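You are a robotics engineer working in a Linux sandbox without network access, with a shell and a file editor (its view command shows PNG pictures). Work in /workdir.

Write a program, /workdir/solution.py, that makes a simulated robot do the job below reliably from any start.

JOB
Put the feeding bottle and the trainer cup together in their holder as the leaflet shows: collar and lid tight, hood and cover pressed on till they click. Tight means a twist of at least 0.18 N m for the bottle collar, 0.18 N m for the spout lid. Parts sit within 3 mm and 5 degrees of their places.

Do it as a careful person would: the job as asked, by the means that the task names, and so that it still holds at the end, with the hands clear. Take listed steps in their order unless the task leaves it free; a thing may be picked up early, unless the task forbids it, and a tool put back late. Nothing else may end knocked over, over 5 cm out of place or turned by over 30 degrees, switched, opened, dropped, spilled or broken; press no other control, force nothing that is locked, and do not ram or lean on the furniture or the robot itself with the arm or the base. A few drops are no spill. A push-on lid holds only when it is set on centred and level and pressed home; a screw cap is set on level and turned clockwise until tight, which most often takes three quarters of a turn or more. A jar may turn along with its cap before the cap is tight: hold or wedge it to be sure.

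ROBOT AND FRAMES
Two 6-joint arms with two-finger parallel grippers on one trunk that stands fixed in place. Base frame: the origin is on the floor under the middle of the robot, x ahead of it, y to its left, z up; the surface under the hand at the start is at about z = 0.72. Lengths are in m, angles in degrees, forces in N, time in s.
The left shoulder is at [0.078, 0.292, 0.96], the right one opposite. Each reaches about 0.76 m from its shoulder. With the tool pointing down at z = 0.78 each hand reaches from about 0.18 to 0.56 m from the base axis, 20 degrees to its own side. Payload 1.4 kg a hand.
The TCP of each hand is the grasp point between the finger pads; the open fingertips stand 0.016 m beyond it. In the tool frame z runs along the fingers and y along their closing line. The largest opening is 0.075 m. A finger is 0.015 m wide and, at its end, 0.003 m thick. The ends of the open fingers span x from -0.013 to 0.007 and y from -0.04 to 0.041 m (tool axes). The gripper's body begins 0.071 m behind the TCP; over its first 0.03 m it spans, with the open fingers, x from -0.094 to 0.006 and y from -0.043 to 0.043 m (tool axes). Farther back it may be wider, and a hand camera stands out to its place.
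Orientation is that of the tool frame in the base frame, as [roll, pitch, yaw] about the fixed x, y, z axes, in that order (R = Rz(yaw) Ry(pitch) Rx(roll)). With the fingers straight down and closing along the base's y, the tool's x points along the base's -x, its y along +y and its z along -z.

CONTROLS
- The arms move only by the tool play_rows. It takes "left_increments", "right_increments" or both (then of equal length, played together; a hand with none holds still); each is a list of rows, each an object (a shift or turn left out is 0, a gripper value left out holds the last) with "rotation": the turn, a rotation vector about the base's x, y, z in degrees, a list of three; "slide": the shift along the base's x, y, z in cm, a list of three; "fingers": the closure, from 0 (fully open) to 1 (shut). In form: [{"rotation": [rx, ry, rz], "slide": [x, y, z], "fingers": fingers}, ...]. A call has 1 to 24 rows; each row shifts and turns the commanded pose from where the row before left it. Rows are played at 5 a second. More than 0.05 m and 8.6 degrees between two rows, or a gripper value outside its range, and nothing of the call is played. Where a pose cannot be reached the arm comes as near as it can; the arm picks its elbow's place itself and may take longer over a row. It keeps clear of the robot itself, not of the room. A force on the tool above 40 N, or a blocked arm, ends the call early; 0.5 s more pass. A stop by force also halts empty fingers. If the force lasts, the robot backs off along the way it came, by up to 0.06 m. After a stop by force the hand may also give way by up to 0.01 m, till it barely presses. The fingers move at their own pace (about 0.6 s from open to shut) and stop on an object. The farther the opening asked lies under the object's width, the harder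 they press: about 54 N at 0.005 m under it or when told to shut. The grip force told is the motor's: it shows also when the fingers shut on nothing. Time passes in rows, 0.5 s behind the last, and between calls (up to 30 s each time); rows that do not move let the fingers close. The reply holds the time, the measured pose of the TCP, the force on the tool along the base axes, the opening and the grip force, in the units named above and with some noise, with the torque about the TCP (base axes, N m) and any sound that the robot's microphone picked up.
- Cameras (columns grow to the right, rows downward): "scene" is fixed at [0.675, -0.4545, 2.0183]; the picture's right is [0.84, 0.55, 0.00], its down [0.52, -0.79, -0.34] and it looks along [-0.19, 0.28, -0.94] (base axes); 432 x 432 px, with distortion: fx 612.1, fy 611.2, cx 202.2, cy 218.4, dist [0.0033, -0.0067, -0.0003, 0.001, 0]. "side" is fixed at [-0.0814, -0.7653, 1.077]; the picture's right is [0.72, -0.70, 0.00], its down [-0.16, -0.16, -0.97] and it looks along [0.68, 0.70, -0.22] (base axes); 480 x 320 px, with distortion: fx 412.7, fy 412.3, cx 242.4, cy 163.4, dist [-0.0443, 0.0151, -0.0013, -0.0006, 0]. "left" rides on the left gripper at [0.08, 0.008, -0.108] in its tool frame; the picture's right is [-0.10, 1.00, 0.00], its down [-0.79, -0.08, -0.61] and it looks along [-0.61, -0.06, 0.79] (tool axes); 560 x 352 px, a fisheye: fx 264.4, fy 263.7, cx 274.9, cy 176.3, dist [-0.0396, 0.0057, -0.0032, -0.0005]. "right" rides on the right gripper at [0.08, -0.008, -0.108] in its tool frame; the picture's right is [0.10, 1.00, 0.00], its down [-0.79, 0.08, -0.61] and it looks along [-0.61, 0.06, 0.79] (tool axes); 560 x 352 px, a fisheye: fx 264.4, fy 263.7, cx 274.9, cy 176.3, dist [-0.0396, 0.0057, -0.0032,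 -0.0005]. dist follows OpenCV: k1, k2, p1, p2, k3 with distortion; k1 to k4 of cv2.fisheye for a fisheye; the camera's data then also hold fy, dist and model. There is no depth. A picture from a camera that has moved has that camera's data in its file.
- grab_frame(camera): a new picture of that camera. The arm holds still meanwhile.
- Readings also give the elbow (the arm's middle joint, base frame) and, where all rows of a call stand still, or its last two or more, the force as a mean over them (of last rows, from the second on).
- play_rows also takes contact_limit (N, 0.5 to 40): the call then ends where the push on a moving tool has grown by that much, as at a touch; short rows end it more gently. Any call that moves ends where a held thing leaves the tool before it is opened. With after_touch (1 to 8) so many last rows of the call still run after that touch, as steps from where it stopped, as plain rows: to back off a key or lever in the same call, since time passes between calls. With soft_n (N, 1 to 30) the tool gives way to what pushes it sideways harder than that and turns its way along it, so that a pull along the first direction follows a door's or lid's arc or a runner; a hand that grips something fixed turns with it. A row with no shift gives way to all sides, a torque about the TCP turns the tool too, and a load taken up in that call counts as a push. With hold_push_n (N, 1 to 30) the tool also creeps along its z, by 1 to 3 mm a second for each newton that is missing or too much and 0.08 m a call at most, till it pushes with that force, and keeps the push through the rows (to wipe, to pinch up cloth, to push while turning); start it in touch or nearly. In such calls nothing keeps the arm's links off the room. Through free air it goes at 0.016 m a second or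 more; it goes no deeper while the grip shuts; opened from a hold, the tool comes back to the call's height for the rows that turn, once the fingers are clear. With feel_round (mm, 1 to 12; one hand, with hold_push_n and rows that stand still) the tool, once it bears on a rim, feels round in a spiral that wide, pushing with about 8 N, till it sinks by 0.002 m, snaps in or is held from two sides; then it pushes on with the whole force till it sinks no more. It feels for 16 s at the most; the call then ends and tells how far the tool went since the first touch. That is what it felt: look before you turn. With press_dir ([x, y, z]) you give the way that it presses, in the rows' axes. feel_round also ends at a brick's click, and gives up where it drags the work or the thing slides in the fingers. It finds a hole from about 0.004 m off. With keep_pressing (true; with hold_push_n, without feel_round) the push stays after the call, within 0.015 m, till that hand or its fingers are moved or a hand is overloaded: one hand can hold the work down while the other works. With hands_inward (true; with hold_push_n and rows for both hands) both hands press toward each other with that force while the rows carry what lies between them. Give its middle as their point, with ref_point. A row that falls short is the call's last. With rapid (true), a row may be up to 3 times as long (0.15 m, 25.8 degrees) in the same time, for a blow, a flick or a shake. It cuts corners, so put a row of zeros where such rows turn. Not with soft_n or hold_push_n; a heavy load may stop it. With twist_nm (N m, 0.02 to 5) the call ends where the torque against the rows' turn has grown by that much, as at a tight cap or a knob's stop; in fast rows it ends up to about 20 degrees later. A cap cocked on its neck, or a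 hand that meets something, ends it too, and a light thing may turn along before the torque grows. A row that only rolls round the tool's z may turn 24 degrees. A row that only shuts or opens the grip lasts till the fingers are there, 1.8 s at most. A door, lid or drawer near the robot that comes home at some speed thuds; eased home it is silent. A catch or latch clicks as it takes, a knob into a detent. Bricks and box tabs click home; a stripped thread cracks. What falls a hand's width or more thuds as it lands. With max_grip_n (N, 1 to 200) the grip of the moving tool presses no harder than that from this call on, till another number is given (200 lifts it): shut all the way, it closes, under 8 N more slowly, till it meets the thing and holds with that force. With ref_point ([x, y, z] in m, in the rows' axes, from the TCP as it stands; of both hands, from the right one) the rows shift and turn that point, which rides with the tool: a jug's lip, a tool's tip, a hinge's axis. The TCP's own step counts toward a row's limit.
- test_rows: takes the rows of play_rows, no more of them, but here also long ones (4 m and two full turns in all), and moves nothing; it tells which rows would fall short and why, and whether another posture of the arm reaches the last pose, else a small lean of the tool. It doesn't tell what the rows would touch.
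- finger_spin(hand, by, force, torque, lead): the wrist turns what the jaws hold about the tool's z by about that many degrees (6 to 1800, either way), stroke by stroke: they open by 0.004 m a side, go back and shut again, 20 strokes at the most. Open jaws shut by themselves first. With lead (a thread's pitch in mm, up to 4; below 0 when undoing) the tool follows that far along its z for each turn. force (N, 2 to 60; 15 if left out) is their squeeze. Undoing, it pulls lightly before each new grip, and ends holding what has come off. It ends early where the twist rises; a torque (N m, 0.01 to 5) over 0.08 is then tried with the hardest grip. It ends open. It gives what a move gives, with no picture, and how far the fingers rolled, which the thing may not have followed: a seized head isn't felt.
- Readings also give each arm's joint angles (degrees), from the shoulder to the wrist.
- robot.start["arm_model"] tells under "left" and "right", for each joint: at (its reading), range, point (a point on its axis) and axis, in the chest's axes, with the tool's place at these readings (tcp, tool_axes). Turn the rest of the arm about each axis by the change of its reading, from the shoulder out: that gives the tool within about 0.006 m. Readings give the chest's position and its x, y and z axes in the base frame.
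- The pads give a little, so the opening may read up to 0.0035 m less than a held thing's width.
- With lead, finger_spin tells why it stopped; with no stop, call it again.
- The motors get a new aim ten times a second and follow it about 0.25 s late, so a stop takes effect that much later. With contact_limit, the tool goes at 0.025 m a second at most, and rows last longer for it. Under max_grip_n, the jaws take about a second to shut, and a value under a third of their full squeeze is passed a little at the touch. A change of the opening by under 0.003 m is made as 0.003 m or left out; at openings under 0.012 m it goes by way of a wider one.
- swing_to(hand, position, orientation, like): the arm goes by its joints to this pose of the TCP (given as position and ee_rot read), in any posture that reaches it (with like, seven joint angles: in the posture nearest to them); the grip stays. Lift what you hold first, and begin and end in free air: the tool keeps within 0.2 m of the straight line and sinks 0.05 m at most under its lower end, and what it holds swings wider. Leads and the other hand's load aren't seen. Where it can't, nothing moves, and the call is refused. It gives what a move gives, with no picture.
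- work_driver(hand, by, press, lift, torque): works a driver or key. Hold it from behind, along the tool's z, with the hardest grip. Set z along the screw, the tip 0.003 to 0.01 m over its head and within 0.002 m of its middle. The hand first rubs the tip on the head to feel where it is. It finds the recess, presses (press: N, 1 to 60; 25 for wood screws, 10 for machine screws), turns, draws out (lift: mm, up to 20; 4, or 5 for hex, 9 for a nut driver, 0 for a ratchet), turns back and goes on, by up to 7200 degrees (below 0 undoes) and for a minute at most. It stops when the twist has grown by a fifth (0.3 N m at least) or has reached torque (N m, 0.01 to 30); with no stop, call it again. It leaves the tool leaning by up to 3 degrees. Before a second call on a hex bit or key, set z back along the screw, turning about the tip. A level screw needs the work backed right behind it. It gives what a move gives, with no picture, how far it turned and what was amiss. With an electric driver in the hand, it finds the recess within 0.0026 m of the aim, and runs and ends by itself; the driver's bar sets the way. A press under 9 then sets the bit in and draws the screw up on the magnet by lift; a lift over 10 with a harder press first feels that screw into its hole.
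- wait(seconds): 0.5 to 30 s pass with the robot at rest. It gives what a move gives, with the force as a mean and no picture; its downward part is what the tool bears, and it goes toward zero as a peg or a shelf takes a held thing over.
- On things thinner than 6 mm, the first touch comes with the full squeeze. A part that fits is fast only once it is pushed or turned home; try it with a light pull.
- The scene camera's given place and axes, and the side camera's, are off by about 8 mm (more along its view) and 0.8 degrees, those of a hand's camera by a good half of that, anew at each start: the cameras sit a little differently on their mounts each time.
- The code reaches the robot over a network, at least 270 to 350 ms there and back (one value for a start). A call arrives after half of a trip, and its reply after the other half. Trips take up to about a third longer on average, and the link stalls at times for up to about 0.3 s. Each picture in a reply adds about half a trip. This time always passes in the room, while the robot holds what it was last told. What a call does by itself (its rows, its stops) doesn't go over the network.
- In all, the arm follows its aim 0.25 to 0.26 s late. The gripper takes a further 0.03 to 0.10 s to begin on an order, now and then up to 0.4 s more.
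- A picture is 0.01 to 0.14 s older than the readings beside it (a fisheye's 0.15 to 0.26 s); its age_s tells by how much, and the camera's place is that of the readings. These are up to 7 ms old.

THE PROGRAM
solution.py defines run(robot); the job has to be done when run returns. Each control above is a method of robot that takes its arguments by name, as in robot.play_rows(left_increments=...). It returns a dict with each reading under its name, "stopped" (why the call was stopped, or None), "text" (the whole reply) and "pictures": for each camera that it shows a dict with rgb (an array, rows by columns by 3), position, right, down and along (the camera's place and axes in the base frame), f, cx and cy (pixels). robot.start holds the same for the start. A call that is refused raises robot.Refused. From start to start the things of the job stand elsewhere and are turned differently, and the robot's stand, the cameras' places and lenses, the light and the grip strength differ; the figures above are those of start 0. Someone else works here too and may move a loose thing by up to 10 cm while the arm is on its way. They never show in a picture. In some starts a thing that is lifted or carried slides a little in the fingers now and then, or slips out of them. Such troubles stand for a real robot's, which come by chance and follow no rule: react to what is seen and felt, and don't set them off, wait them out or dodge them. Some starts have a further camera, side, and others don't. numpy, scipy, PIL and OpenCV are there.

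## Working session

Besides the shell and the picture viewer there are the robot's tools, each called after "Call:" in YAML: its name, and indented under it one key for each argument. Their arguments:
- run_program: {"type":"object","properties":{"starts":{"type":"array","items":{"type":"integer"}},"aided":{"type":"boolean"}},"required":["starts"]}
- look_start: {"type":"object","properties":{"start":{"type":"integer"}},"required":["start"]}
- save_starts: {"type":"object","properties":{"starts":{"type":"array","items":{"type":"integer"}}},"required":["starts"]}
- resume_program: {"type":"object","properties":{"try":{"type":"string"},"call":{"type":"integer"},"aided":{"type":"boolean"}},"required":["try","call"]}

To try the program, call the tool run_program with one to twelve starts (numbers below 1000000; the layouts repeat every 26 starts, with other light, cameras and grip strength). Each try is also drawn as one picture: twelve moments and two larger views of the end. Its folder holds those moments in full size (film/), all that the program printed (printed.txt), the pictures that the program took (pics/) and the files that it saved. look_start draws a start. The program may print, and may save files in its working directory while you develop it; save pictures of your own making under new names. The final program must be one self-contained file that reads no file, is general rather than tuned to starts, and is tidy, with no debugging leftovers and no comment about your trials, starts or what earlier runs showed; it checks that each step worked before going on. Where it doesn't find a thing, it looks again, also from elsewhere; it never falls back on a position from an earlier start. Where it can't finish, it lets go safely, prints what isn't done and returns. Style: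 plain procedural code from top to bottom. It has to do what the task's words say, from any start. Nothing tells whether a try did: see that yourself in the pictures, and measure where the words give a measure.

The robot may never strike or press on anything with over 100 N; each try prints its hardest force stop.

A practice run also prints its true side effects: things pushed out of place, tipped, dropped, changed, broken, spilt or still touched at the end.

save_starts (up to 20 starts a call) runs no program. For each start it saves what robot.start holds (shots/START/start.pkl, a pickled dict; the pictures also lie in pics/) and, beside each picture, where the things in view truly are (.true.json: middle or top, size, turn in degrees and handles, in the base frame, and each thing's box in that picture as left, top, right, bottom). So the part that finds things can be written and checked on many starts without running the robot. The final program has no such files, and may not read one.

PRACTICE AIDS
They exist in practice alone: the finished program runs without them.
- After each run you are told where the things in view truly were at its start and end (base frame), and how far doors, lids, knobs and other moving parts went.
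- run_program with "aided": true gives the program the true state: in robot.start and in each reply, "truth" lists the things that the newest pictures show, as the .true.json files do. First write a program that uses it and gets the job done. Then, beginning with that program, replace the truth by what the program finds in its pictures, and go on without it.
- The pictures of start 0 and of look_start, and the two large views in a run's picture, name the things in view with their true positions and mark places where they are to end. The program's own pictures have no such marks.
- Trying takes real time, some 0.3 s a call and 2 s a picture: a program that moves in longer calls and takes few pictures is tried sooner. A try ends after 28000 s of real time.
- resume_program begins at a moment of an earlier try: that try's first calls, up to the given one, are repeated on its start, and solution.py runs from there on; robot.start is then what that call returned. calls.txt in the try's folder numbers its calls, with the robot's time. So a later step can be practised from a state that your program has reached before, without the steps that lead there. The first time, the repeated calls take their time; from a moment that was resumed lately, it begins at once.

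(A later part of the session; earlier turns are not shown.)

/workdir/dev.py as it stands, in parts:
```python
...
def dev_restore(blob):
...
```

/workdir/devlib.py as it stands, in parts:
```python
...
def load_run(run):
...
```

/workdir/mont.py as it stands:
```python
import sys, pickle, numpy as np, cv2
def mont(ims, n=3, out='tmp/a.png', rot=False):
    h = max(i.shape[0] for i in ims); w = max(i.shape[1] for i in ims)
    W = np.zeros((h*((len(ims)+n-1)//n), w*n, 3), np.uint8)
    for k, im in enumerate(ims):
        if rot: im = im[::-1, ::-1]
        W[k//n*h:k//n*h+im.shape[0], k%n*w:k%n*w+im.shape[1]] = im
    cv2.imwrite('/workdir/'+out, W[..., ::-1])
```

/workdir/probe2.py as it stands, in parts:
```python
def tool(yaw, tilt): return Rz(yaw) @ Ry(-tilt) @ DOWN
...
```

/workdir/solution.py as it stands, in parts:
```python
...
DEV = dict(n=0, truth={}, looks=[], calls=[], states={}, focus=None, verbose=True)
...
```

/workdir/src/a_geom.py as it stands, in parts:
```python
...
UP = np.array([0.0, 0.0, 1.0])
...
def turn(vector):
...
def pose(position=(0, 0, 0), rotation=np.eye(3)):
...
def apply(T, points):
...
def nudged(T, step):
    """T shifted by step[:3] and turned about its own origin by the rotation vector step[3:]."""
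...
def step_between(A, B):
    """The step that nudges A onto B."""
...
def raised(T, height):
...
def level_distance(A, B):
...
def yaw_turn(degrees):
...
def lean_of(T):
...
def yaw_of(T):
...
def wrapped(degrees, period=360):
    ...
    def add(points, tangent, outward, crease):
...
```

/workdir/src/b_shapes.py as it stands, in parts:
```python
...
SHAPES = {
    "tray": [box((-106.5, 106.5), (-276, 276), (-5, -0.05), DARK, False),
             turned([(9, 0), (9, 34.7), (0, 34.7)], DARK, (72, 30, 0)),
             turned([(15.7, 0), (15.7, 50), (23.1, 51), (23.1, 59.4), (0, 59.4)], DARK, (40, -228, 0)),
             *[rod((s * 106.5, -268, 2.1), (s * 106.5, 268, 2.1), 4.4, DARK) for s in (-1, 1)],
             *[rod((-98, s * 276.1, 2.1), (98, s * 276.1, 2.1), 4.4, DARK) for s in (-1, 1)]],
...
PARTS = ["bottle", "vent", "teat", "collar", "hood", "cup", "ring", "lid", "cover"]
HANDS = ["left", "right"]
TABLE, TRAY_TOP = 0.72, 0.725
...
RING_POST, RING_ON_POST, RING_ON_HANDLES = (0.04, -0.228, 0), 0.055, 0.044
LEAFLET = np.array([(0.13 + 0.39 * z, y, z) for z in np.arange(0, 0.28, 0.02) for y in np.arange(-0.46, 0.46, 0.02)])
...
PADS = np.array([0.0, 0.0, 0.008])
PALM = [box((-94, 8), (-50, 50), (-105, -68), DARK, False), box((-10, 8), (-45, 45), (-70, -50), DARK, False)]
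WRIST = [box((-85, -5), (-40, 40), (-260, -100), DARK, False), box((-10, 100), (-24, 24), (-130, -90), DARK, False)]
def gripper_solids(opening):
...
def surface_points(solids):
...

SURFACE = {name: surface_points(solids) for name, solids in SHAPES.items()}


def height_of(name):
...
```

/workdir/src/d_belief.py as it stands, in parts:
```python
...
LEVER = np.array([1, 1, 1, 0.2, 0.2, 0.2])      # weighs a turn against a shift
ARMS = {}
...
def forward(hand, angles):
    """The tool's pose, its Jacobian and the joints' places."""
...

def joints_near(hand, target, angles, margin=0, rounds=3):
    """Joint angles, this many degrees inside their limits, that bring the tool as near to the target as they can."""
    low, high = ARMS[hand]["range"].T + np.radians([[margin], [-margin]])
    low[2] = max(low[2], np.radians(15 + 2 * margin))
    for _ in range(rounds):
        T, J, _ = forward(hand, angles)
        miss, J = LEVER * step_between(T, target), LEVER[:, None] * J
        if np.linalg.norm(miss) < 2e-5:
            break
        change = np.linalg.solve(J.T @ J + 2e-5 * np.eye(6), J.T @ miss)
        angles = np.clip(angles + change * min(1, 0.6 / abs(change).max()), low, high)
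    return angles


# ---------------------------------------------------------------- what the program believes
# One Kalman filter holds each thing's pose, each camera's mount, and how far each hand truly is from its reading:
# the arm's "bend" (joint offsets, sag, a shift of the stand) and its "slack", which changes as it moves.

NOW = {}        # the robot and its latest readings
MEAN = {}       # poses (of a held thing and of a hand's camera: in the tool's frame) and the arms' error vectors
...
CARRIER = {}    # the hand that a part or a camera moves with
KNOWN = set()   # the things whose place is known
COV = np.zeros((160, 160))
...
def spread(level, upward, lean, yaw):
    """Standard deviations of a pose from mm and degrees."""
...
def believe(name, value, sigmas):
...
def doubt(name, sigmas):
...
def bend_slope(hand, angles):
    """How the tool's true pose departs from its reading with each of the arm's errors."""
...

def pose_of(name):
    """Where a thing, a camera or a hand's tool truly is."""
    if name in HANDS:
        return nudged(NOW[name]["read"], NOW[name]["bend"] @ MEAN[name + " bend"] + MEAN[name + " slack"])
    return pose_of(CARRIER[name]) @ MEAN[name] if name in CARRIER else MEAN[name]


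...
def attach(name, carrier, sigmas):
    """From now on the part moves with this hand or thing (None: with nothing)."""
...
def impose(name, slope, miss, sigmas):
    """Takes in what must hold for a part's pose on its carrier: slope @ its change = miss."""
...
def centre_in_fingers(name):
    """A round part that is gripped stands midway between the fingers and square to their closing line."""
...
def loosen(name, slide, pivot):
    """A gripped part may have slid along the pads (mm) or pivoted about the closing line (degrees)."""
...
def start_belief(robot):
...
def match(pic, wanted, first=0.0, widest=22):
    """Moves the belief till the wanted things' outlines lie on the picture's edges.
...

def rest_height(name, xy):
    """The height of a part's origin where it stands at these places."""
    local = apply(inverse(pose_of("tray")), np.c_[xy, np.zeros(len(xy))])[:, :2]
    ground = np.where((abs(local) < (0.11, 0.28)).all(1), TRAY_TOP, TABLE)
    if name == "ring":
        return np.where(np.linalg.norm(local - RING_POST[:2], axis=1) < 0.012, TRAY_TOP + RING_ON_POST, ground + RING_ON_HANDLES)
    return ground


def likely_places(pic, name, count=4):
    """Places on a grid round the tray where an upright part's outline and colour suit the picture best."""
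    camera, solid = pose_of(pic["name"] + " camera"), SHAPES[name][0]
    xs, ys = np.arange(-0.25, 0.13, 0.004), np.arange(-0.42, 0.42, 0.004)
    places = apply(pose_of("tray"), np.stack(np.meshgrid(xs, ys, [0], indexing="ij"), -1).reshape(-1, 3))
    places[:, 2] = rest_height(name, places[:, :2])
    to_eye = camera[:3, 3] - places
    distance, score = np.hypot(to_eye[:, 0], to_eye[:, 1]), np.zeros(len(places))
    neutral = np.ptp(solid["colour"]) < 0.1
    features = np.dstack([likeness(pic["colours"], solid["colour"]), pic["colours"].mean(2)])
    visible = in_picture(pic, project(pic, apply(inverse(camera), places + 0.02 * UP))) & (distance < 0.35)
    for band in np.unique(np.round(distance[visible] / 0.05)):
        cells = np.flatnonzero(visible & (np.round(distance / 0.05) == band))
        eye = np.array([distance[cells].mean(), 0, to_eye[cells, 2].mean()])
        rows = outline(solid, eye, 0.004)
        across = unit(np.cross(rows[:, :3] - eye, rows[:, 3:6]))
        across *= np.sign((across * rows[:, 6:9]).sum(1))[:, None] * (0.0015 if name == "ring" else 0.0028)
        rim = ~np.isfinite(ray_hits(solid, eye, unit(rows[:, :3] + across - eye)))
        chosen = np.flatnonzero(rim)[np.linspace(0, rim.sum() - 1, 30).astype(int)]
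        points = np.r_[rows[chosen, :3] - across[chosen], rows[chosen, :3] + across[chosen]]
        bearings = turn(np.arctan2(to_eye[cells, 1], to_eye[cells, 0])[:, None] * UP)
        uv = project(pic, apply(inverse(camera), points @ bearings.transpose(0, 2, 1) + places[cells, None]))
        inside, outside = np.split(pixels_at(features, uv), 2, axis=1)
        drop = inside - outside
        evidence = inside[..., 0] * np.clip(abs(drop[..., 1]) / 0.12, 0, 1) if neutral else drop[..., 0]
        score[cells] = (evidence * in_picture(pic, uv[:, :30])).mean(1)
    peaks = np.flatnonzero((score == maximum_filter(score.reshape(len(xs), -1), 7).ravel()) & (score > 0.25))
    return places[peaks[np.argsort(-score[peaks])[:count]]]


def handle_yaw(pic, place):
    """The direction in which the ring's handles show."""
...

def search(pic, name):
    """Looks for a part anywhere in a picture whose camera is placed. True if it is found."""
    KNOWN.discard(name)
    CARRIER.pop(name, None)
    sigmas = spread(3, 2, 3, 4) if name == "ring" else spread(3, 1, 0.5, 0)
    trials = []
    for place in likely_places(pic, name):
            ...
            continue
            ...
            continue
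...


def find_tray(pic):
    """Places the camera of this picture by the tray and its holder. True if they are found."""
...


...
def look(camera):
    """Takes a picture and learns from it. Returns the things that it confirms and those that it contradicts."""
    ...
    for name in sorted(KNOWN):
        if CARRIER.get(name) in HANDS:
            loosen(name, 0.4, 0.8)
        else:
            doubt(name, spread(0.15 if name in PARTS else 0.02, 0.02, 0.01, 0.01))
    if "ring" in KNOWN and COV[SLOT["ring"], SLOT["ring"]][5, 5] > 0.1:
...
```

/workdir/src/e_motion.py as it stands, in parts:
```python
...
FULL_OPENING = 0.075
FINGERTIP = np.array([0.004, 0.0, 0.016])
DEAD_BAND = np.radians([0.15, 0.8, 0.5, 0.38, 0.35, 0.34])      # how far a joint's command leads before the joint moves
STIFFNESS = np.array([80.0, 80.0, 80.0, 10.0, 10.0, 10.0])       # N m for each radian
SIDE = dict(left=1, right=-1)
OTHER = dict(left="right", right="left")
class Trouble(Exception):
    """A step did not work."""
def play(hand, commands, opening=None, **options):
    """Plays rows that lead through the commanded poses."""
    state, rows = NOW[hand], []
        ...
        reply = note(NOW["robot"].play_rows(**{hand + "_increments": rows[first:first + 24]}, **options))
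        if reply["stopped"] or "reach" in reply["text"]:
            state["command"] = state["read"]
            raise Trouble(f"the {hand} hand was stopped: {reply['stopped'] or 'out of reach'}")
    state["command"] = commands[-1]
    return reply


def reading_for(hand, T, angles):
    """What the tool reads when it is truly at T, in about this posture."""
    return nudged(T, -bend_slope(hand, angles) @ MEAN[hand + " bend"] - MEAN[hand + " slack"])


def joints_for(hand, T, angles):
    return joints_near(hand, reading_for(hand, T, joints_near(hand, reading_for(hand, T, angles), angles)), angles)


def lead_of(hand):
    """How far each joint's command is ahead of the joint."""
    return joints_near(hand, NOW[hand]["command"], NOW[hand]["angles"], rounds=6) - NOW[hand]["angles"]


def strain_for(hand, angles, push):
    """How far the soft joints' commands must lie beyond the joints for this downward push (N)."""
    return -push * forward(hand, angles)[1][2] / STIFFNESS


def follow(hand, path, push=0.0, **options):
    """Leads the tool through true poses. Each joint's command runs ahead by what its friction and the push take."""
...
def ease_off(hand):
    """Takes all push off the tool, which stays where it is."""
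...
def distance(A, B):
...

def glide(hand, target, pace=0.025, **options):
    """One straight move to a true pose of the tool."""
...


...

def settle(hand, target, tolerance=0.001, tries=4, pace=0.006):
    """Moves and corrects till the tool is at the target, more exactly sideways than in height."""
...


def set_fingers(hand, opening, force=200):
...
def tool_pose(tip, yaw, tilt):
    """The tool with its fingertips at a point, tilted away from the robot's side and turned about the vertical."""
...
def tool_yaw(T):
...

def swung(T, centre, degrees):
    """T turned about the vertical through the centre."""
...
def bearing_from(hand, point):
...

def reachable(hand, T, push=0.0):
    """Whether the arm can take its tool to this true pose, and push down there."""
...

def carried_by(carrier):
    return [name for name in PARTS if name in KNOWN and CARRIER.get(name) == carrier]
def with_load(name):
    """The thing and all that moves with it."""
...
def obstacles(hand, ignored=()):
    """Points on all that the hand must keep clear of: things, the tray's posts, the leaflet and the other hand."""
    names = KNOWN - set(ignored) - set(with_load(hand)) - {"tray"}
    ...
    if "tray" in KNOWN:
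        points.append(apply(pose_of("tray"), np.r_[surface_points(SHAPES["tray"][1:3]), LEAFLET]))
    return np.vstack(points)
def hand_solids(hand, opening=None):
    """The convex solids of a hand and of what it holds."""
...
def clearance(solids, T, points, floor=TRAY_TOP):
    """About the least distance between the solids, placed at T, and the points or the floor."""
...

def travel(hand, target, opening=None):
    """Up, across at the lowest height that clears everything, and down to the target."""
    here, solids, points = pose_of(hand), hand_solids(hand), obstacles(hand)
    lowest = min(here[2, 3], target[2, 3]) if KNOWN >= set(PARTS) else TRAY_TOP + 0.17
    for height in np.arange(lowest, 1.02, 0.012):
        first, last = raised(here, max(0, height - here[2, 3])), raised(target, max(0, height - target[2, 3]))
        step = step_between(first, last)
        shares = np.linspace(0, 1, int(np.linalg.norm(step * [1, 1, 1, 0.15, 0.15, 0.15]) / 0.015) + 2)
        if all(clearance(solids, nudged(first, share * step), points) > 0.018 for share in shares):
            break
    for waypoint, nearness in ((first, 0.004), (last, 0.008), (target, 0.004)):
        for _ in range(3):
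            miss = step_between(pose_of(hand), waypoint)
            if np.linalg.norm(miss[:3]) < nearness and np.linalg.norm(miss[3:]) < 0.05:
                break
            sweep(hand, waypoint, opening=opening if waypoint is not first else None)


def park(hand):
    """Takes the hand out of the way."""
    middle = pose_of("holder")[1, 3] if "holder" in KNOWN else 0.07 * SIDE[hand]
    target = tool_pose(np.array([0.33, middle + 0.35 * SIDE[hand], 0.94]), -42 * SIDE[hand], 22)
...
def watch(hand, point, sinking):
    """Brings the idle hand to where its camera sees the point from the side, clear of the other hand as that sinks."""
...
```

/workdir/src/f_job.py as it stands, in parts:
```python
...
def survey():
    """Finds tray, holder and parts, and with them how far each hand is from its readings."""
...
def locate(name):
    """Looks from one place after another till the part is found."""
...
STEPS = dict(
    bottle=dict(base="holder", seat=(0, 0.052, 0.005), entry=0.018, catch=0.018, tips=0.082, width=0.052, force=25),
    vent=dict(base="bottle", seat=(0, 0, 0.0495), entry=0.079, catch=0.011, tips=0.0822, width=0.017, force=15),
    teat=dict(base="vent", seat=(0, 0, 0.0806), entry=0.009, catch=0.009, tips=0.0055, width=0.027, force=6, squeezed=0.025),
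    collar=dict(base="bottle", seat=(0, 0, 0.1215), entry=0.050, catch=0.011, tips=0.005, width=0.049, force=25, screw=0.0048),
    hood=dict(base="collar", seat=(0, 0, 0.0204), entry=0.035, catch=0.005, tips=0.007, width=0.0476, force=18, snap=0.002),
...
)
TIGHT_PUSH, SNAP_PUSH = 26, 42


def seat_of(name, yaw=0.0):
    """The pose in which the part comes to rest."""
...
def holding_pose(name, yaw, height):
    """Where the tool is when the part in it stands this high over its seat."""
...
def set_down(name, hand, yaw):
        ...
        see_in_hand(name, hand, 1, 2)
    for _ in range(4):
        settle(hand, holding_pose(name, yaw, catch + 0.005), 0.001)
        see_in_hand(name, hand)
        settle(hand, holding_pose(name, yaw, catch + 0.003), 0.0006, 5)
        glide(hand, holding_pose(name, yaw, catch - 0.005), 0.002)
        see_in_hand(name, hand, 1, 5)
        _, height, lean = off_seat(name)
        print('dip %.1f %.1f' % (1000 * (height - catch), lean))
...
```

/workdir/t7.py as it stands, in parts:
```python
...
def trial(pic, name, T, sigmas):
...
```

```bash
cd /workdir && cp -r src tmp/src_021 && python3 - <<'E'
import re
p='src/d_belief.py'; s=open(p).read()
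old=s[s.index('def joints_near'):s.index('# ---------------------------------------------------------------- what the program believes')]
new='''def joints_near(hand, target, angles, margin=0, rounds=3):
    """Joint angles, this many degrees inside their limits, that bring the tool to the target. Beyond its reach the tool tilts."""
    low, high = ARMS[hand]["range"].T + np.radians([[margin], [-margin]])
    low[2], weights = np.radians(15 + 2 * margin), LEVER ** 2
    for _ in range(rounds):
        T, J, _ = forward(hand, angles)
        miss, J = step_between(T, target), weights[:, None] * J
        if np.linalg.norm(LEVER * miss) < 2e-5:
            break
        for _ in range(3):
            change = np.linalg.solve(J.T @ J + 2e-6 * np.eye(6), J.T @ (weights * miss))
            J[:, (angles <= low) & (change < 0) | (angles >= high) & (change > 0)] = 0
        angles = np.clip(angles + change * min(1, 0.6 / (abs(change).max() + 1e-9)), low, high)
    return angles


'''
s=s.replace(old,new)

old=s[s.index('def search(pic, name)'):s.index('def find_tray')]
new='''def best_fit(pic, name, starts, sigmas):
    """Matches a part to the picture from each of these poses. Returns how well it fits from each, and where it ends."""
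    origin, before, known, trials = dict(MEAN), COV.copy(), set(KNOWN), []
    KNOWN.add(name)
    for T in starts:
        believe(name, T, sigmas)
        share, count = match(pic, [name])[1].get(name, (0, 0))
        trials.append((share * min(1, count / 30), MEAN[name]))
        MEAN.update(origin)
    COV[:] = before
    KNOWN.intersection_update(known)
    return trials


def search(pic, name):
    """Looks for a part anywhere in a picture whose camera is placed. True if it is found."""
    KNOWN.discard(name)
    CARRIER.pop(name, None)
    sigmas = spread(3, 2, 3, 4) if name == "ring" else spread(3, 1, 0.5, 0)
    starts = []
    for place in likely_places(pic, name):
        if any(np.linalg.norm(pose_of(other)[:2, 3] - place[:2]) < 0.035 for other in KNOWN & set(PARTS) if other not in CARRIER):
            continue
        if (abs(apply(inverse(pose_of("holder")), place)[:2]) < (0.045, 0.1)).all():
            continue
        starts.append(pose(place, yaw_turn(handle_yaw(pic, place) if name == "ring" else 0)))
    share, found = max(best_fit(pic, name, starts, sigmas), key=lambda trial: trial[0], default=(0, None))
    if share > 0.55:
        believe(name, found, sigmas)
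        KNOWN.add(name)
    return name in KNOWN


def follow_slide(pic, name):
    """Finds a held part again if it has slid down or swung round in the fingers."""
    down, sigmas = -pose_of(CARRIER[name])[2, :3] * (1, 0, 1), np.r_[0.002, 0.0004, 0.002, np.radians([0.5, 4, 0.5])]
    unmoved = best_fit(pic, name, [MEAN[name]], sigmas)[0][0]
    if unmoved < 0.7:
        swings = [pose(PADS, turn(np.radians([0, angle, 0]))) @ pose(-PADS) for angle in (0, -18, 18)]
        starts = [swing @ pose(slide * down) @ MEAN[name] for swing in swings for slide in (0, 0.008, 0.016, 0.024)]
        share, found = max(best_fit(pic, name, starts, sigmas), key=lambda trial: trial[0])
        if share > max(0.62, unmoved + 0.2):
            print('NOTE slide', name, pic['name'], unmoved, share, step_between(MEAN[name], found) * [1e3, 1e3, 1e3, 57, 57, 57])
            believe(name, found, sigmas)


'''
s=s.replace(old,new)
s=s.replace('''        if CARRIER.get(name) in HANDS:
            loosen(name, 0.4, 0.8)
''','''        if CARRIER.get(name) in HANDS:
            follow_slide(pic, name)
            loosen(name, 0.4, 0.8)
''')
s=s.replace('''def pose_of(name):
    """Where a thing, a camera or a hand's tool truly is."""
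    if name in HANDS:
        return nudged(NOW[name]["read"], NOW[name]["bend"] @ MEAN[name + " bend"] + MEAN[name + " slack"])
''','''def tool_error(hand, bend):
    return bend @ MEAN[hand + " bend"] + MEAN[hand + " slack"]


def pose_of(name):
    """Where a thing, a camera or a hand's tool truly is."""
    if name in HANDS:
        return nudged(NOW[name]["read"], tool_error(name, NOW[name]["bend"]))
''')
open(p,'w').write(s)

p='src/e_motion.py'; s=open(p).read()
s=s.replace('''SIDE = dict(left=1''','''POSTURE = np.radians([10, 35, 85, 35, 90, 0])
SIDE = dict(left=1''')
s=s.replace('''        if reply["stopped"] or "reach" in reply["text"]:
            state["command"] = state["read"]
            raise''','''        if reply["stopped"] or "reach" in reply["text"]:
            state["command"] = state["read"]
            if "left the tool" in str(reply["stopped"]):
                return reply
            raise''')
s=s.replace('''    """Plays rows that lead through the commanded poses."""''','''    """Plays rows that lead through the commanded poses. If the grip goes slack they end early: the next look shows why."""''')
old=s[s.index('def reading_for'):s.index('def lead_of')]
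new='''def reading_for(hand, T, angles):
    """What the tool reads when it is truly at T, in about this posture."""
    return nudged(T, -tool_error(hand, bend_slope(hand, angles)))


def pose_with(hand, angles):
    """Where the tool truly is at these joint angles."""
    return nudged(forward(hand, angles)[0], tool_error(hand, bend_slope(hand, angles)))


def joints_for(hand, T, angles=POSTURE, margin=2):
    """The joint angles with which the tool is truly at T, or as near as it comes."""
    for _ in range(2):
        angles = joints_near(hand, reading_for(hand, T, angles), angles, margin, 8)
    return angles


'''
s=s.replace(old,new)
old=s[s.index('def glide'):s.index('def settle')]
new='''def line_to(hand, target, pace=0.025):
    here = pose_of(hand)
    step = step_between(here, target)
    count = int(max(np.linalg.norm(step[:3]) / pace, np.linalg.norm(step[3:]) / np.radians(5))) + 1
    return [nudged(here, share * step) for share in np.arange(1, count + 1) / count]


def glide(hand, target, pace=0.025):
    """One straight move to a true pose of the tool."""
    return follow(hand, line_to(hand, target, pace))


def sweep(hand, path, opening):
    """A move through free air. The joints' lead at its end shows where their commands truly are."""
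    before = joints_for(hand, path[-4], NOW[hand]["angles"]) if len(path) > 8 else NOW[hand]["angles"]
    follow(hand, path, opening=opening)
    lead, moved = lead_of(hand), NOW[hand]["angles"] - before
    expected = np.where(abs(moved) > 0.03, np.sign(moved) * (DEAD_BAND + np.radians(0.08)), np.clip(lead, -DEAD_BAND, DEAD_BAND))
    excess = lead - np.clip(lead, expected - 0.5 * DEAD_BAND, expected + 0.5 * DEAD_BAND)
    NOW[hand]["command"] = forward(hand, NOW[hand]["angles"] + lead - np.clip(0.6 * excess, -DEAD_BAND, DEAD_BAND))[0]


'''
new=new.replace('''joints_for(hand, path[-4], NOW[hand]["angles"]) if len(path) > 8 else NOW[hand]["angles"]''','''NOW[hand]["angles"]''')
s=s.replace(old,new)
old=s[s.index('def reachable'):s.index('def carried_by')]
new='''def reachable(hand, T, push=0.0, margin=7):
    """Whether the arm can take its tool to this true pose, and push down there."""
    angles = joints_for(hand, T, margin=margin)
    low, high = ARMS[hand]["range"].T + np.radians([[3], [-3]])
    strained = angles + strain_for(hand, angles, push)
    return distance(pose_with(hand, angles), T) < 0.0015 and (low < strained).all() and (strained < high).all() and strained[2] > 0.3


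'''
s=s.replace(old,new)
old=s[s.index('def travel'):s.index('def park')]
new='''def travel(hand, target, opening=None):
    """Up, across at the lowest height that clears everything, and down to the target."""
    here, solids, points = pose_of(hand), hand_solids(hand), obstacles(hand)
    lowest = min(here[2, 3], target[2, 3]) if KNOWN >= set(PARTS) else TRAY_TOP + 0.17
    for height in np.arange(lowest, 1.02, 0.012):
        first, last = (joints_for(hand, raised(T, max(0, height - T[2, 3]))) for T in (here, target))
        rows = int(max(distance(pose_with(hand, first), pose_with(hand, last)) / 0.025, abs(last - first).max() / np.radians(6))) + 1
        path = [pose_with(hand, angles) for angles in np.linspace(first, last, 2 * rows + 1)]
        if all(clearance(solids, T, points) > 0.018 for T in path):
            break
    for leg, (goal, nearness) in enumerate(((path[0], 0.004), (path[-1], 0.008), (target, 0.004))):
        for attempt in range(3):
            miss = step_between(pose_of(hand), goal)
            if np.linalg.norm(miss[:3]) < nearness and np.linalg.norm(miss[3:]) < 0.05:
                break
            sweep(hand, path[2::2] if (leg, attempt) == (1, 0) else line_to(hand, goal), opening if leg else None)
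    if distance(pose_of(hand), target) > 0.025:
        raise Trouble(f"the {hand} hand does not get to its place")


'''
s=s.replace(old,new)
open(p,'w').write(s)
E
cat > t8.py <<'E'
from devlib import *
L = load_run('021_start2')
dev_restore(L['states'][574])
for h in (0, .02, .04, .06, .08, .12, .16): 
    T = holding_pose('cover', 15, h); t=time.time(); a = joints_for('right', T); t=time.time()-t
    print(h, reachable('right', T), np.degrees(a), step_between(T, pose_with('right', a))*[1e3,1e3,1e3,57,57,57], '%.1fms'%(t*1e3))
for tilt in (-40,-20,0,22,46,70,90):
    print(tilt, ''.join('#' if reachable('left', tool_pose(np.array([.42,.2,.745]), y, tilt)) else '.' for y in range(-150,151,15)), ''.join('#' if reachable('left', tool_pose(np.array([.45,.1,.86]), y, tilt)) else '.' for y in range(-150,151,15)), ''.join('#' if reachable('left', tool_pose(np.array([.55,.1,.745]), y, tilt)) else '.' for y in range(-150,151,15)))
E
python3 t8.py
```

```text
0 True [41.84 65.46 32.67 67.12 87.36 -1.99] [ 0.02  0.08 -0.04  0.02  0.01  0.02] 2.9ms
0.02 False [41.84 68.24 22.57 74.43 87.36 -1.99] [ 0.01  0.07 -0.04  0.02  0.01  0.02] 2.7ms
0.04 False [41.83 67.77 19.   77.2  87.33 -1.96] [-0.06  0.01 -0.11  0.86 -0.9   0.01] 3.5ms
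0.06 False [41.82 65.54 19.   77.75 87.29 -1.93] [-0.2  -0.12 -0.18  1.98 -2.12 -0.01] 3.4ms
0.08 False [ 40.98  62.6   19.    86.    81.95 -14.32] [-22.51 -21.45   1.95   0.45   2.19  12.38] 3.5ms
0.12 False [ 41.17  58.22  19.    86.    83.04 -12.14] [-22.78 -21.54  -0.66   2.43  -1.42  10.29] 3.4ms
0.16 False [ 41.16  53.87  19.    86.    82.52 -14.27] [-24.34 -23.12  -3.52   4.81  -5.22  12.54] 3.4ms
-40 .####.........####... ###...........###.... .#..............#....
-20 .#################... ####..........###.... .##............##....
0 ..###############.... .################.... .##............##....
22 ..###############.... ..##############..... ...############......
46 ...#############..... ...############...... ...############......
70 .....###...###....... ....##########....... ....##########.......
90 ..................... ..................... .....#......#........
```

```bash
cd /workdir && python3 - <<'E'
p='src/d_belief.py'; s=open(p).read()
s=s.replace('''        for _ in range(3):
            change = np.linalg.solve(J.T @ J + 2e-6 * np.eye(6), J.T @ (weights * miss))
            J[:, (angles <= low) & (change < 0) | (angles >= high) & (change > 0)] = 0
''','''        for _ in range(4):
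            change = np.linalg.solve(J.T @ J + 2e-6 * np.eye(6), J.T @ (weights * miss))
            blocked = (angles <= low) & (change < 0) | (angles >= high) & (change > 0)
            if not blocked.any():
                break
            J[:, blocked.argmax()] = 0
''')
open(p,'w').write(s)
E
python3 t8.py
```

```text
0 True [41.84 65.46 32.67 67.12 87.36 -1.99] [ 0.02  0.08 -0.04  0.02  0.01  0.02] 2.7ms
0.02 False [41.84 68.24 22.57 74.43 87.36 -1.99] [ 0.01  0.07 -0.04  0.02  0.01  0.02] 2.5ms
0.04 False [41.83 67.77 19.   77.2  87.33 -1.96] [-0.06  0.01 -0.11  0.86 -0.9   0.01] 3.4ms
0.06 False [41.82 65.54 19.   77.75 87.29 -1.93] [-0.2  -0.12 -0.18  1.98 -2.12 -0.01] 3.3ms
0.08 False [41.8  63.32 19.   78.12 87.25 -1.89] [-0.35 -0.25 -0.27  3.21 -3.46 -0.02] 3.3ms
0.12 False [41.76 58.92 19.   78.3  87.14 -1.79] [-0.66 -0.54 -0.53  6.03 -6.49 -0.05] 3.3ms
0.16 False [41.7  54.63 19.   77.73 87.   -1.66] [-0.99 -0.83 -0.89  9.28 -9.98 -0.09] 3.3ms
-40 .####.........####... ###...........###.... .#..............#....
-20 .#################... ####..........###.... .##............##....
0 ..###############.... .################.... .##............##....
22 ..###############.... ..##############..... ...############......
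46 ...#############..... ...############...... ...############......
70 .....###...###....... ....##########....... ....##########.......
90 ..................... ..................... .....#......#........
```

```bash
cd /workdir && python3 - <<'E'
p='src/f_job.py'; s=open(p).read()
head=s[:s.index('def seat_of')]
body='''SEATED = set()


def jar_of(name):
    return name if STEPS[name]["base"] == "holder" else jar_of(STEPS[name]["base"])


def seat_of(name, yaw=0.0):
    """The pose in which the part comes to rest."""
    return pose(apply(pose_of(STEPS[name]["base"]), STEPS[name]["seat"]), yaw_turn(yaw))


def off_seat(name):
    """How far the part is from its seat, sideways and in height, and how far it leans against its base."""
    T = inverse(pose_of(STEPS[name]["base"])) @ pose_of(name)
    off = T[:3, 3] - STEPS[name]["seat"]
    return np.hypot(off[0], off[1]), off[2], lean_of(T)


def on_seat(name):
    sideways, height, lean = off_seat(name)
    return sideways < 0.003 and -0.004 - STEPS[name].get("screw", 0.001) < height < 0.003 and lean < 5


def opening_for(name):
    return min(FULL_OPENING, STEPS[name]["width"] + (0.012 if name == "vent" else 0.02))


def grip_on(name, yaw, tilt, higher=0.0, deeper=0.0):
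    """A pose of the tool in the part's frame, with the fingers closing across the part's axis."""
    return tool_pose((STEPS[name]["tips"] + higher) * UP, yaw, tilt) @ pose(deeper * UP)


def upright_grasp(name, yaw, tilt):
    return tool_pose(apply(pose_of(name), STEPS[name]["tips"] * UP), yaw, tilt)


def touches_only_pads(name, grip):
    points, width = SURFACE[name], STEPS[name]["width"]
    wide = points[np.hypot(points[:, 0], points[:, 1]) > width / 2 + 0.002]
    return (clearance(PALM + WRIST, grip, points, -1) > 0.005
            and all(clearance(gripper_solids(opening), grip, wide, -1) > 0.0004 for opening in (width, opening_for(name))))


def hold_cost(hand, T, solids, points, lift, push=0):
    """How awkward and cramped it is to have the tool at T and to lift it from there (inf if that cannot be done)."""
    awkward = abs(wrapped(tool_yaw(T) - bearing_from(hand, T[:3, 3])))
    if awkward > 112 or not (reachable(hand, T, push) and reachable(hand, raised(T, lift))):
        return np.inf
    room, floor = clearance(solids, T, points, -1), ground_at(T[:3, 3])
    if room < 0.002 or clearance(solids[:6], T, points, floor) < 0.0015 or clearance(solids[6:], T, points) < 0.008:
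        return np.inf
    return awkward / 40 + 150 * max(0, 0.02 - room) + 1.2 * (not reachable(hand, raised(T, lift + 0.04)))


def best_seating(name, hand, grip):
    """The cost of seating the part with this grip on it, and the part's yaw that suits the hand best."""
    step, stack = STEPS[name], [part for part in with_load(jar_of(name)) if part != name]
    below = np.vstack([apply(pose_of(part), SURFACE[part]) for part in stack + ["holder"]])
    if clearance(gripper_solids(step["width"]) + WRIST, seat_of(name) @ grip, below, -1) < -0.002:
        return np.inf, 0
    solids, points = gripper_solids(opening_for(name)) + WRIST, obstacles(hand, stack + [name, OTHER[hand]])
    return min((hold_cost(hand, seat_of(name, yaw) @ grip, solids, points, step["entry"] + 0.016, SNAP_PUSH * ("snap" in step)), yaw)
               for yaw in range(0, 360, 15))


def plan_grasp(name):
    """Chooses the hand and the tool's pose on a standing or lying part: best one with which the part can be seated at once."""
    part, solids, options = pose_of(name), gripper_solids(opening_for(name)) + WRIST, []
    if lean_of(part) < 25:
        part = upright_grasp(name, yaw_of(part), 0) @ inverse(grip_on(name, 0, 0))
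        ways, yaws = [(tilt, 0, 0) for tilt in (22, 30, 38, 46, 54)], np.arange(0, 360, 15)
    else:
        ways, yaws = [(tilt, *depth) for tilt in range(-178, 180, 10) for depth in ((0.008, 0.007), (0.004, 0.003))], np.arange(0, 360, 7.5)
    for hand in HANDS:
        across = 5 * max(0, -SIDE[hand] * (part[1, 3] - pose_of("holder")[1, 3]))
        for way in ways:
            grips = [(yaw, grip_on(name, yaw, *way)) for yaw in yaws]
            grips = [(yaw, grip) for yaw, grip in grips if (part @ grip)[2, 2] < -0.55 and abs((part @ grip)[2, 1]) < (0.7 if name == "ring" else 0.2)]
            cost = across + abs(way[0] - 22) / 10 + 0.5 * (way[2] == 0.003) + min(15, best_seating(name, hand, grips[0][1])[0]) if grips else 0
            options += [(cost + 4 * abs((part @ grip)[2, 1]) + (name == "ring") * abs(wrapped(yaw, 180)) / 45, hand, grip) for yaw, grip in grips]
    best, points = (np.inf, None, None), {hand: obstacles(hand, [name, OTHER[hand]]) for hand in HANDS}
    for cost, hand, grip in sorted(options, key=lambda option: option[0]):
        if cost < best[0] and touches_only_pads(name, grip):
            best = min(best, (cost + hold_cost(hand, part @ grip, solids, points[hand], 0.05), hand, part @ grip), key=lambda option: option[0])
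    if best[0] == np.inf:
        raise Trouble(f"no hand can take the {name}")
    print(name, best[1], round(tilt_of(inverse(part) @ best[2])), 'yaw %.0f cost %.1f' % (tool_yaw(best[2]), best[0]))
    return best[1:]


def look_twice(hand):
    """Looks with the hand's own camera, from the side with the other's, and with its own again. Returns what they confirm."""
    look(hand) if carried_by(hand) else None
    return look(OTHER[hand])[0] | look(hand)[0]


def close_on(name, hand, force):
    """Shuts the fingers on the part, which moves with the hand from now on."""
    set_fingers(hand, STEPS[name].get("squeezed", 0), force)
    if not -0.006 < NOW[hand]["opening"] - STEPS[name]["width"] < 0.003:
        set_fingers(hand, opening_for(name))
        raise Trouble(f"the fingers do not hold the {name}")
    attach(name, hand, np.r_[0.0006, 0.003, 0.0004, np.radians([2, 1, 1])])
    centre_in_fingers(name)


def see_in_hand(name, hand, slide=0.0, pivot=0.0, twice=True):
    """Finds how the part sits in the fingers, even if it has slid."""
    if NOW[hand]["opening"] < 0.004:
        raise Trouble(f"the {name} has slipped out of the fingers")
    for slide, pivot in ((slide, pivot), (3, 8), (7, 18)):
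        loosen(name, slide, pivot)
        if name in (look_twice(hand) if twice else look(hand)[0]):
            return
    raise Trouble(f"the {name} is not seen in the fingers")


def height_to_clear(name, tool):
    """How far the tool has to rise till its fingertips are clear of the part."""
    return apply(pose_of(name), SURFACE[name])[:, 2].max() - apply(tool, FINGERTIP)[2] + 0.016


def take_hold(name, hand, grasp, force):
    """Brings the fingers down round the part, looking at it on the way, and grips it."""
    planned, above = pose_of(name), height_to_clear(name, grasp) + 0.004
    tips = apply(inverse(planned) @ grasp, FINGERTIP)
    park(OTHER[hand])
    travel(hand, raised(grasp, above), opening_for(name))
    set_fingers(hand, opening_for(name))
    for heights in ((above, 0.008), (0,), ()):
        seen = name in look(hand)[0]
        shift = apply(pose_of(name), tips) - apply(planned, tips)
        if np.linalg.norm(shift) > 0.012 or pose_of(name)[:3, 2] @ planned[:3, 2] < 0.96:
            raise Trouble(f"the {name} has been moved")
        if not seen:
            if name not in SEATED:
                forget(name)
            raise Trouble(f"the {name} is not where it was")
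        for height in heights:
            settle(hand, raised(pose(shift) @ grasp, height), min(0.0025, 0.001 + height / 5))
    close_on(name, hand, force)


def back_off(name, hand):
    glide(hand, raised(pose_of(hand), height_to_clear(name, pose_of(hand))), 0.01)


def put_down(name, hand):
    """Sets a held part on a free spot of the tray, as near to upright as the hand can turn it. The vent tube is laid down."""
    solids, points = hand_solids(hand, opening_for(name)), obstacles(hand, [OTHER[hand]])
    spots = apply(pose_of("tray"), [(x, y, 0.001) for x in np.arange(-0.065, 0.07, 0.026) for y in np.arange(-0.225, 0.23, 0.025)])
    spots = [spot for spot in spots if np.linalg.norm(points[:, :2] - spot[:2], axis=1).min() > 0.03]
    turns = [tool_pose(np.zeros(3), yaw, tilt) for yaw in range(-135, 136, 15) for tilt in range(-38, 47, 4)]
    for T in sorted(turns, key=lambda T: abs(lean_of(T @ MEAN[name]) - 80 * (name == "vent")) - abs(tool_yaw(T)) / 100):
        surface = apply(T @ MEAN[name], SURFACE[name])
        foot = np.r_[surface[:, :2].mean(0), surface[:, 2].min()]
        places = [pose(spot - foot) @ T for spot in spots]
        costs = [hold_cost(hand, place, solids[:-1], points, 0.03) + 4 * place[0, 3] if clearance(solids[-1:], place, points, -1) > 0.01 else np.inf
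                 for place in places]
        if min(costs, default=np.inf) < np.inf:
            park(OTHER[hand])
            travel(hand, raised(places[np.argmin(costs)], 0.02))
            settle(hand, places[np.argmin(costs)], 0.002)
            break
    else:
        raise Trouble(f"there is no room to put the {name} down")
    set_fingers(hand, opening_for(name))
    glide(hand, raised(pose_of(hand), 0.06), 0.01)
    forget(name)


def holding_pose(name, yaw, height):
    """Where the tool is when the part in it stands this high over its seat."""
    return raised(seat_of(name, yaw), height) @ inverse(MEAN[name])


def set_on(name, hand, yaw):
    """Lowers the held part onto its seat, watched from the side. A short dip shows first whether it is well centred."""
    step = STEPS[name]
    entry, catch = step["entry"], step["catch"]
    travel(hand, holding_pose(name, yaw, entry + 0.014))
    watch(OTHER[hand], seat_of(name)[:3, 3] + (catch + step["tips"] * (name == "vent")) * UP, entry + 0.014)
    see_in_hand(name, hand, 2, 3)
    if entry > catch:
        settle(hand, holding_pose(name, yaw, entry + 0.005), 0.002)
        settle(hand, holding_pose(name, yaw, catch + 0.012), 0.002)
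        see_in_hand(name, hand, 1, 2)
    for _ in range(4):
        if not reachable(hand, holding_pose(name, yaw, catch), margin=3):
            raise Trouble(f"the {name} has turned in the fingers")
        settle(hand, holding_pose(name, yaw, catch + 0.005), 0.001)
        see_in_hand(name, hand)
        settle(hand, holding_pose(name, yaw, catch + 0.003), 0.0006, 5)
        glide(hand, holding_pose(name, yaw, catch - 0.005), 0.002)
        see_in_hand(name, hand, 1, 5)
        _, height, lean = off_seat(name)
        print('dip %.1f %.1f' % (1000 * (height - catch), lean))
        if height < catch - 0.002 and lean < 5:
            break
        glide(hand, raised(pose_of(hand), 0.009), 0.003)
    else:
        raise Trouble(f"the {name} does not go on")
    glide(hand, holding_pose(name, yaw, 0.005 if name == "ring" else -0.002), 0.002)
    see_in_hand(name, hand, 1, 3)
    print('down', np.array(off_seat(name)) * (1000, 1000, 1))


def press_home(name, hand):
    """Pushes harder and harder till the click is heard."""
    set_fingers(hand, 0, 30)
    T, pushes = pose_of(hand), np.arange(0, SNAP_PUSH + 1, 6)
    for before, push in zip(pushes, pushes[1:]):
        if "snap" in follow(hand, [T] * 3, np.linspace(before, push, 4)[1:]).get("heard", ""):
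            SEATED.add(name)
            return
    raise Trouble(f"the {name} does not click")


def rest_on_base(name):
    """From now on the part moves with its base, and is expected on its seat."""
    step = STEPS[name]
    attach(name, step["base"], spread(2, 6, 4, 1))
    seat = np.subtract(step["seat"], step.get("snap", 0) * UP)
    sigmas = spread(2, 0.5, 0.3, 0) if step["base"] == "holder" else spread(1, 2, 1.5, 0)
    impose(name, np.eye(6)[:5], np.r_[seat - MEAN[name][:3, 3], np.cross(MEAN[name][:3, 2], UP)[:2]], sigmas[:5])


def release(name, hand):
    ease_off(hand)
    set_fingers(hand, opening_for(name))
    rest_on_base(name)
    doubt(jar_of(name), spread(0.7, 0, 0, 0))
    back_off(name, hand)
    seen = name in look_twice(hand)
    print('rest', np.array(off_seat(name)) * (1000, 1000, 1))
    if not (seen and on_seat(name)):
        raise Trouble(f"the {name} is not seen on its seat")


def bring(name):
    """Takes the part from wherever it is to its seat. If the first grip does not allow that, it is only stood up."""
    if not locate(name):
        raise Trouble(f"the {name} is not to be found")
    if on_seat(name) and "snap" not in STEPS[name]:
        rest_on_base(name)
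        return SEATED.add(name)
    hand, grasp = plan_grasp(name)
    take_hold(name, hand, grasp, STEPS[name]["force"])
    see_in_hand(name, hand, twice=False)
    glide(hand, raised(pose_of(hand), 0.045 if name == "vent" else 0.02), 0.008)
    see_in_hand(name, hand, twice=False)
    cost, yaw = best_seating(name, hand, inverse(MEAN[name]))
    if cost == np.inf:
        return put_down(name, hand)
    set_on(name, hand, yaw)
    if "snap" in STEPS[name]:
        press_home(name, hand)
    release(name, hand)
    SEATED.add(name)


# ---------------------------------------------------------------- screwing

def plan_turning(name):
    """The hand and tilt that can turn the cap far in one stroke and push on it, with the tool's lowest and highest yaw."""
    solids, options = gripper_solids(opening_for(name)) + WRIST, []
    for hand in HANDS:
        points = obstacles(hand, with_load(jar_of(name)) + [OTHER[hand]])
        detour = 60 * level_distance(pose_of(hand), pose_of(name))
        for tilt in (22, 30, 38, 46):
            free = []
            for yaw in bearing_from(hand, pose_of(name)[:3, 3]) + np.arange(-65, 66, 5):
                grasp = upright_grasp(name, yaw, tilt)
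                free = free + [yaw] if reachable(hand, grasp, TIGHT_PUSH + 6) and clearance(solids, grasp, points) > 0.012 else []
                if len(free) > 10:
                    options.append((2 * tilt + detour - 5 * len(free), hand, tilt, free[0], free[-1]))
    if not options:
        raise Trouble(f"no hand can turn the {name}")
    print('turning', min(options)[1:])
    return min(options)[1:]


def open_on_cap(name, hand):
    """Lets go of a cap that is on its neck, and looks where it and its jar are now."""
    ease_off(hand)
    set_fingers(hand, opening_for(name))
    doubt("holder", spread(0.5, 0, 0, 0.5))
    doubt(jar_of(name), spread(1.5, 0, 0, 0))
    attach(name, STEPS[name]["base"], spread(3, 2, 3, 0))
    impose(name, np.eye(6)[[0, 1, 3, 4]], np.r_[-MEAN[name][:2, 3], np.cross(MEAN[name][:3, 2], UP)[:2]], spread(0.6, 0, 0.7, 0)[[0, 1, 3, 4]])
    if name == "lid":
        doubt("ring", spread(0.3, 0.3, 0.3, 40))
    look(hand)


def regrip(name, hand, tilt, yaw):
    """Swings the open fingers round the cap to this yaw and grips it again."""
    start = tool_yaw(pose_of(hand))
    follow(hand, [upright_grasp(name, between, tilt) for between in np.linspace(start, yaw, int(abs(yaw - start) / 6) + 2)[1:]])
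    look(hand)
    settle(hand, upright_grasp(name, yaw, tilt), 0.001)
    close_on(name, hand, 200)


def turn_cap(name, hand, by):
    T, centre = pose_of(hand), pose_of(name)[:3, 3]
    follow(hand, [swung(T, centre, a) for a in np.linspace(0, by, int(abs(by) / 6) + 2)], 4)
    return swung(T, centre, by)


def align_handles(hand, tilt, low, high):
    """Turns the closed cup in its socket till the handles lie along the holder."""
    for _ in range(5):
        off = wrapped(yaw_of(pose_of("ring")) - yaw_of(pose_of("holder")) - 90, 180)
        print('handles off', off)
        if abs(off) < 2.5:
            return
        by = -np.clip(off, low - high, high - low)
        regrip("lid", hand, tilt, (low + high - by) / 2)
        turn_cap("lid", hand, by)
        open_on_cap("lid", hand)
    raise Trouble("the handles do not lie along the holder")


def screw_tight(name):
    """Turns the cap stroke by stroke. At each stroke's end a firm push wedges the jar in its socket and the twist is read."""
    hand, tilt, low, high = plan_turning(name)
    take_hold(name, hand, upright_grasp(name, high, tilt), 200)
    for stroke in range(16):
        T, centre, twists = turn_cap(name, hand, low - high + 36 * (stroke > 0)), pose_of(name)[:3, 3], [0]
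        if stroke:
            follow(hand, [T] * 4, np.linspace(10, TIGHT_PUSH, 4))
            twists = [follow(hand, [swung(T, centre, -first - a) for a in (3, 6, 9, 12)], TIGHT_PUSH)[hand + "_torque"][2] for first in (0, 12, 24)]
            print('twists', twists)
        open_on_cap(name, hand)
        if min(twists[-2:]) > TIGHT_TWIST:
            break
        regrip(name, hand, tilt, high)
    else:
        raise Trouble(f"the {name} does not get tight")
    if name == "lid":
        align_handles(hand, tilt, low, high)
    back_off(name, hand)
    look(hand)
    print('rest', np.array(off_seat(name)) * (1000, 1000, 1))


# ---------------------------------------------------------------- the job

def let_go(name):
    """After a mishap: puts down what a hand still holds, forgets where a stray part is, and takes both hands away."""
    for hand in HANDS:
        ease_off(hand)
        if CARRIER.get(name) == hand and name in SEATED:
            open_on_cap(name, hand)
        elif CARRIER.get(name) == hand and NOW[hand]["opening"] > 0.004:
            put_down(name, hand)
    if name in CARRIER and name not in SEATED:
        forget(name)
    for hand in sorted(HANDS, key=lambda hand: level_distance(pose_of(hand), pose_of("holder"))):
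        park(hand)


def fit_part(name):
    """Seats and fastens one part, beginning anew after a mishap. True if that is done."""
    mishap = False
    for _ in range(7):
        try:
            if mishap:
                let_go(name)
                mishap = False
            if name not in SEATED:
                bring(name)
            if name in SEATED:
                if "screw" in STEPS[name]:
                    screw_tight(name)
                return True
        except Trouble as trouble:
            print(f"TROUBLE {trouble}")
            mishap = True
            if "to be found" in str(trouble): break
    return False


def run(robot):
    start_belief(robot)
    SEATED.clear()
    survey()
    for name in PARTS:
        if not fit_part(name):
            break
    for hand in HANDS:
        park(hand)
'''
head=head.replace("TIGHT_PUSH, SNAP_PUSH = 26, 42\n\n\n","TIGHT_PUSH, SNAP_PUSH, TIGHT_TWIST = 26, 42, 0.28\n")
open(p,'w').write(head+body)

p='src/e_motion.py'; s=open(p).read()
s=s.replace('''def swung(''','''def tilt_of(T):
    return np.degrees(np.arctan2(-T[2, 0], -T[2, 2]))


def swung(''')
s=s.replace('''surface_points(SHAPES["tray"][1:3]), LEAFLET''','''TRAY_RELIEF, LEAFLET''').replace("things, the tray's posts, the leaflet","things, the tray's posts and rim, the leaflet")
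open(p,'w').write(s)
p='src/b_shapes.py'; s=open(p).read()
s=s.replace('''SURFACE = {name: surface_points(solids) for name, solids in SHAPES.items()}
''','''SURFACE = {name: surface_points(solids) for name, solids in SHAPES.items()}
TRAY_RELIEF = surface_points(SHAPES["tray"][1:])
''')
open(p,'w').write(s)
p='src/d_belief.py'; s=open(p).read()
old=s[s.index('def rest_height'):s.index('def likely_places')]
new='''def ground_at(points):
    """The height of the tray or the table under these points."""
    return np.where((abs(apply(inverse(pose_of("tray")), points)[..., :2]) < (0.11, 0.28)).all(-1), TRAY_TOP, TABLE)


def rest_height(name, places):
    """The height of a part's origin where it stands at these places."""
    if name != "ring":
        return ground_at(places)
    on_post = np.linalg.norm(places[:, :2] - apply(pose_of("tray"), RING_POST)[:2], axis=1) < 0.012
    return np.where(on_post, TRAY_TOP + RING_ON_POST, ground_at(places) + RING_ON_HANDLES)


'''
s=s.replace(old,new).replace("rest_height(name, places[:, :2])","rest_height(name, places)")
s=s.replace('''def search(pic, name):
    """Looks for a part anywhere in a picture whose camera is placed. True if it is found."""
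    KNOWN.discard(name)
    CARRIER.pop(name, None)
''','''def forget(name):
    attach(name, None, np.zeros(6))
    KNOWN.discard(name)


def search(pic, name):
    """Looks for a part anywhere in a picture whose camera is placed. True if it is found."""
    forget(name)
''')
open(p,'w').write(s)
E
cat > t9.py <<'E'
from devlib import *
import devlib
for run in sys.argv[1:]:
    L = load_run(run)
    done=set()
    for n in sorted(L['states']):
        if n < 20 or n%3: continue
        dev_restore(L['states'][n])
        if not KNOWN >= set(PARTS) or any(CARRIER.get(p) in HANDS for p in PARTS): continue
        name = next((p for p in PARTS if p not in CARRIER), None)
        if name is None or name in done: continue
        done.add(name); t=time.time()
        try:
            hand, g = plan_grasp(name); t=time.time()-t
            c = best_seating(name, hand, inverse(pose_of(name)) @ g)
            print('     seat cost %.1f yaw %.0f  %.1fs' % (c[0], tool_yaw(seat_of(name, c[1]) @ inverse(pose_of(name)) @ g), t))
        except Trouble as e: print(e)
        if name in ('hood', 'cover'): plan_turning(STEPS[name]['base'])
E
python3 t9.py 021_start2 021_start4 021_start6 | sed 's/np.float64//g' | paste -s | sed 's/\t     / /g; s/\t/\n/g'; cat trace.txt
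```

```text
bottle left 22 yaw 0 cost 0.2 seat cost 0.1 yaw -15  1.3s
vent left 22 yaw -45 cost 0.8 seat cost 0.1 yaw -15  1.2s
teat left 22 yaw 0 cost 0.8 seat cost 0.1 yaw -15  1.2s
collar left 22 yaw 45 cost 2.1 seat cost 0.1 yaw -15  1.6s
hood left 22 yaw 60 cost 2.1 seat cost 0.1 yaw -15  1.5s
turning ('left', 22, (-83.98542770635135), (46.01457229364866))
cup right 30 yaw 30 cost 1.3 seat cost 0.4 yaw 60  1.5s
ring right 30 yaw 14 cost 2.7 seat cost 0.4 yaw 60  1.5s
lid right 22 yaw 75 cost 2.2 seat cost 0.2 yaw 45  2.0s
cover right 30 yaw 30 cost 3.2 seat cost 0.1 yaw 45  2.4s
turning ('right', 30, (-17.838624390246927), (107.16137560975307))
bottle left 22 yaw -15 cost 0.3 seat cost 0.1 yaw -30  1.6s
vent right 30 yaw 30 cost 1.1 seat cost 0.1 yaw 45  1.7s
teat left 22 yaw -0 cost 1.3 seat cost 0.1 yaw -30  1.8s
collar left 22 yaw -60 cost 1.6 seat cost 0.1 yaw -30  1.7s
hood left 22 yaw -60 cost 2.0 seat cost 0.1 yaw -30  1.8s
turning ('left', 22, (-100.24205005531753), (29.757949944682466))
cup right 22 yaw 15 cost 1.3 seat cost 1.1 yaw 15  1.4s
ring right 22 yaw 0 cost 1.9 seat cost 0.9 yaw 15  1.4s
lid right 30 yaw 45 cost 1.7 seat cost 0.1 yaw 30  1.8s
cover right 22 yaw 30 cost 2.9 seat cost 0.0 yaw 30  2.0s
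turning ('right', 30, (-20.10455236066259), (94.8954476393374))
bottle left 22 yaw -15 cost 0.1 seat cost 0.1 yaw -30  1.3s
vent left 38 yaw -45 cost 3.0 seat cost 0.1 yaw -30  1.8s
survey locate do_step pick set_down release screw_tight press_home align_handles
```

```bash
cd /workdir && echo "survey locate bring take_hold set_on release screw_tight press_home align_handles put_down let_go" > trace.txt && cat > s1.py <<'E'
def script():
    DEV['verbose'] = False
    survey()
    DEV['verbose'] = True
    for n in PARTS:
        if not fit_part(n): break
    DEV['verbose'] = False
    for hand in HANDS: park(hand)
E
python3 build.py dev s1.py && python3 -m pyflakes solution.py 2>&1 | head; python3 -c "import ast;ast.parse(open('/workdir/solution.py').read())"
```

```text
python3.13: No module named pyflakes
```

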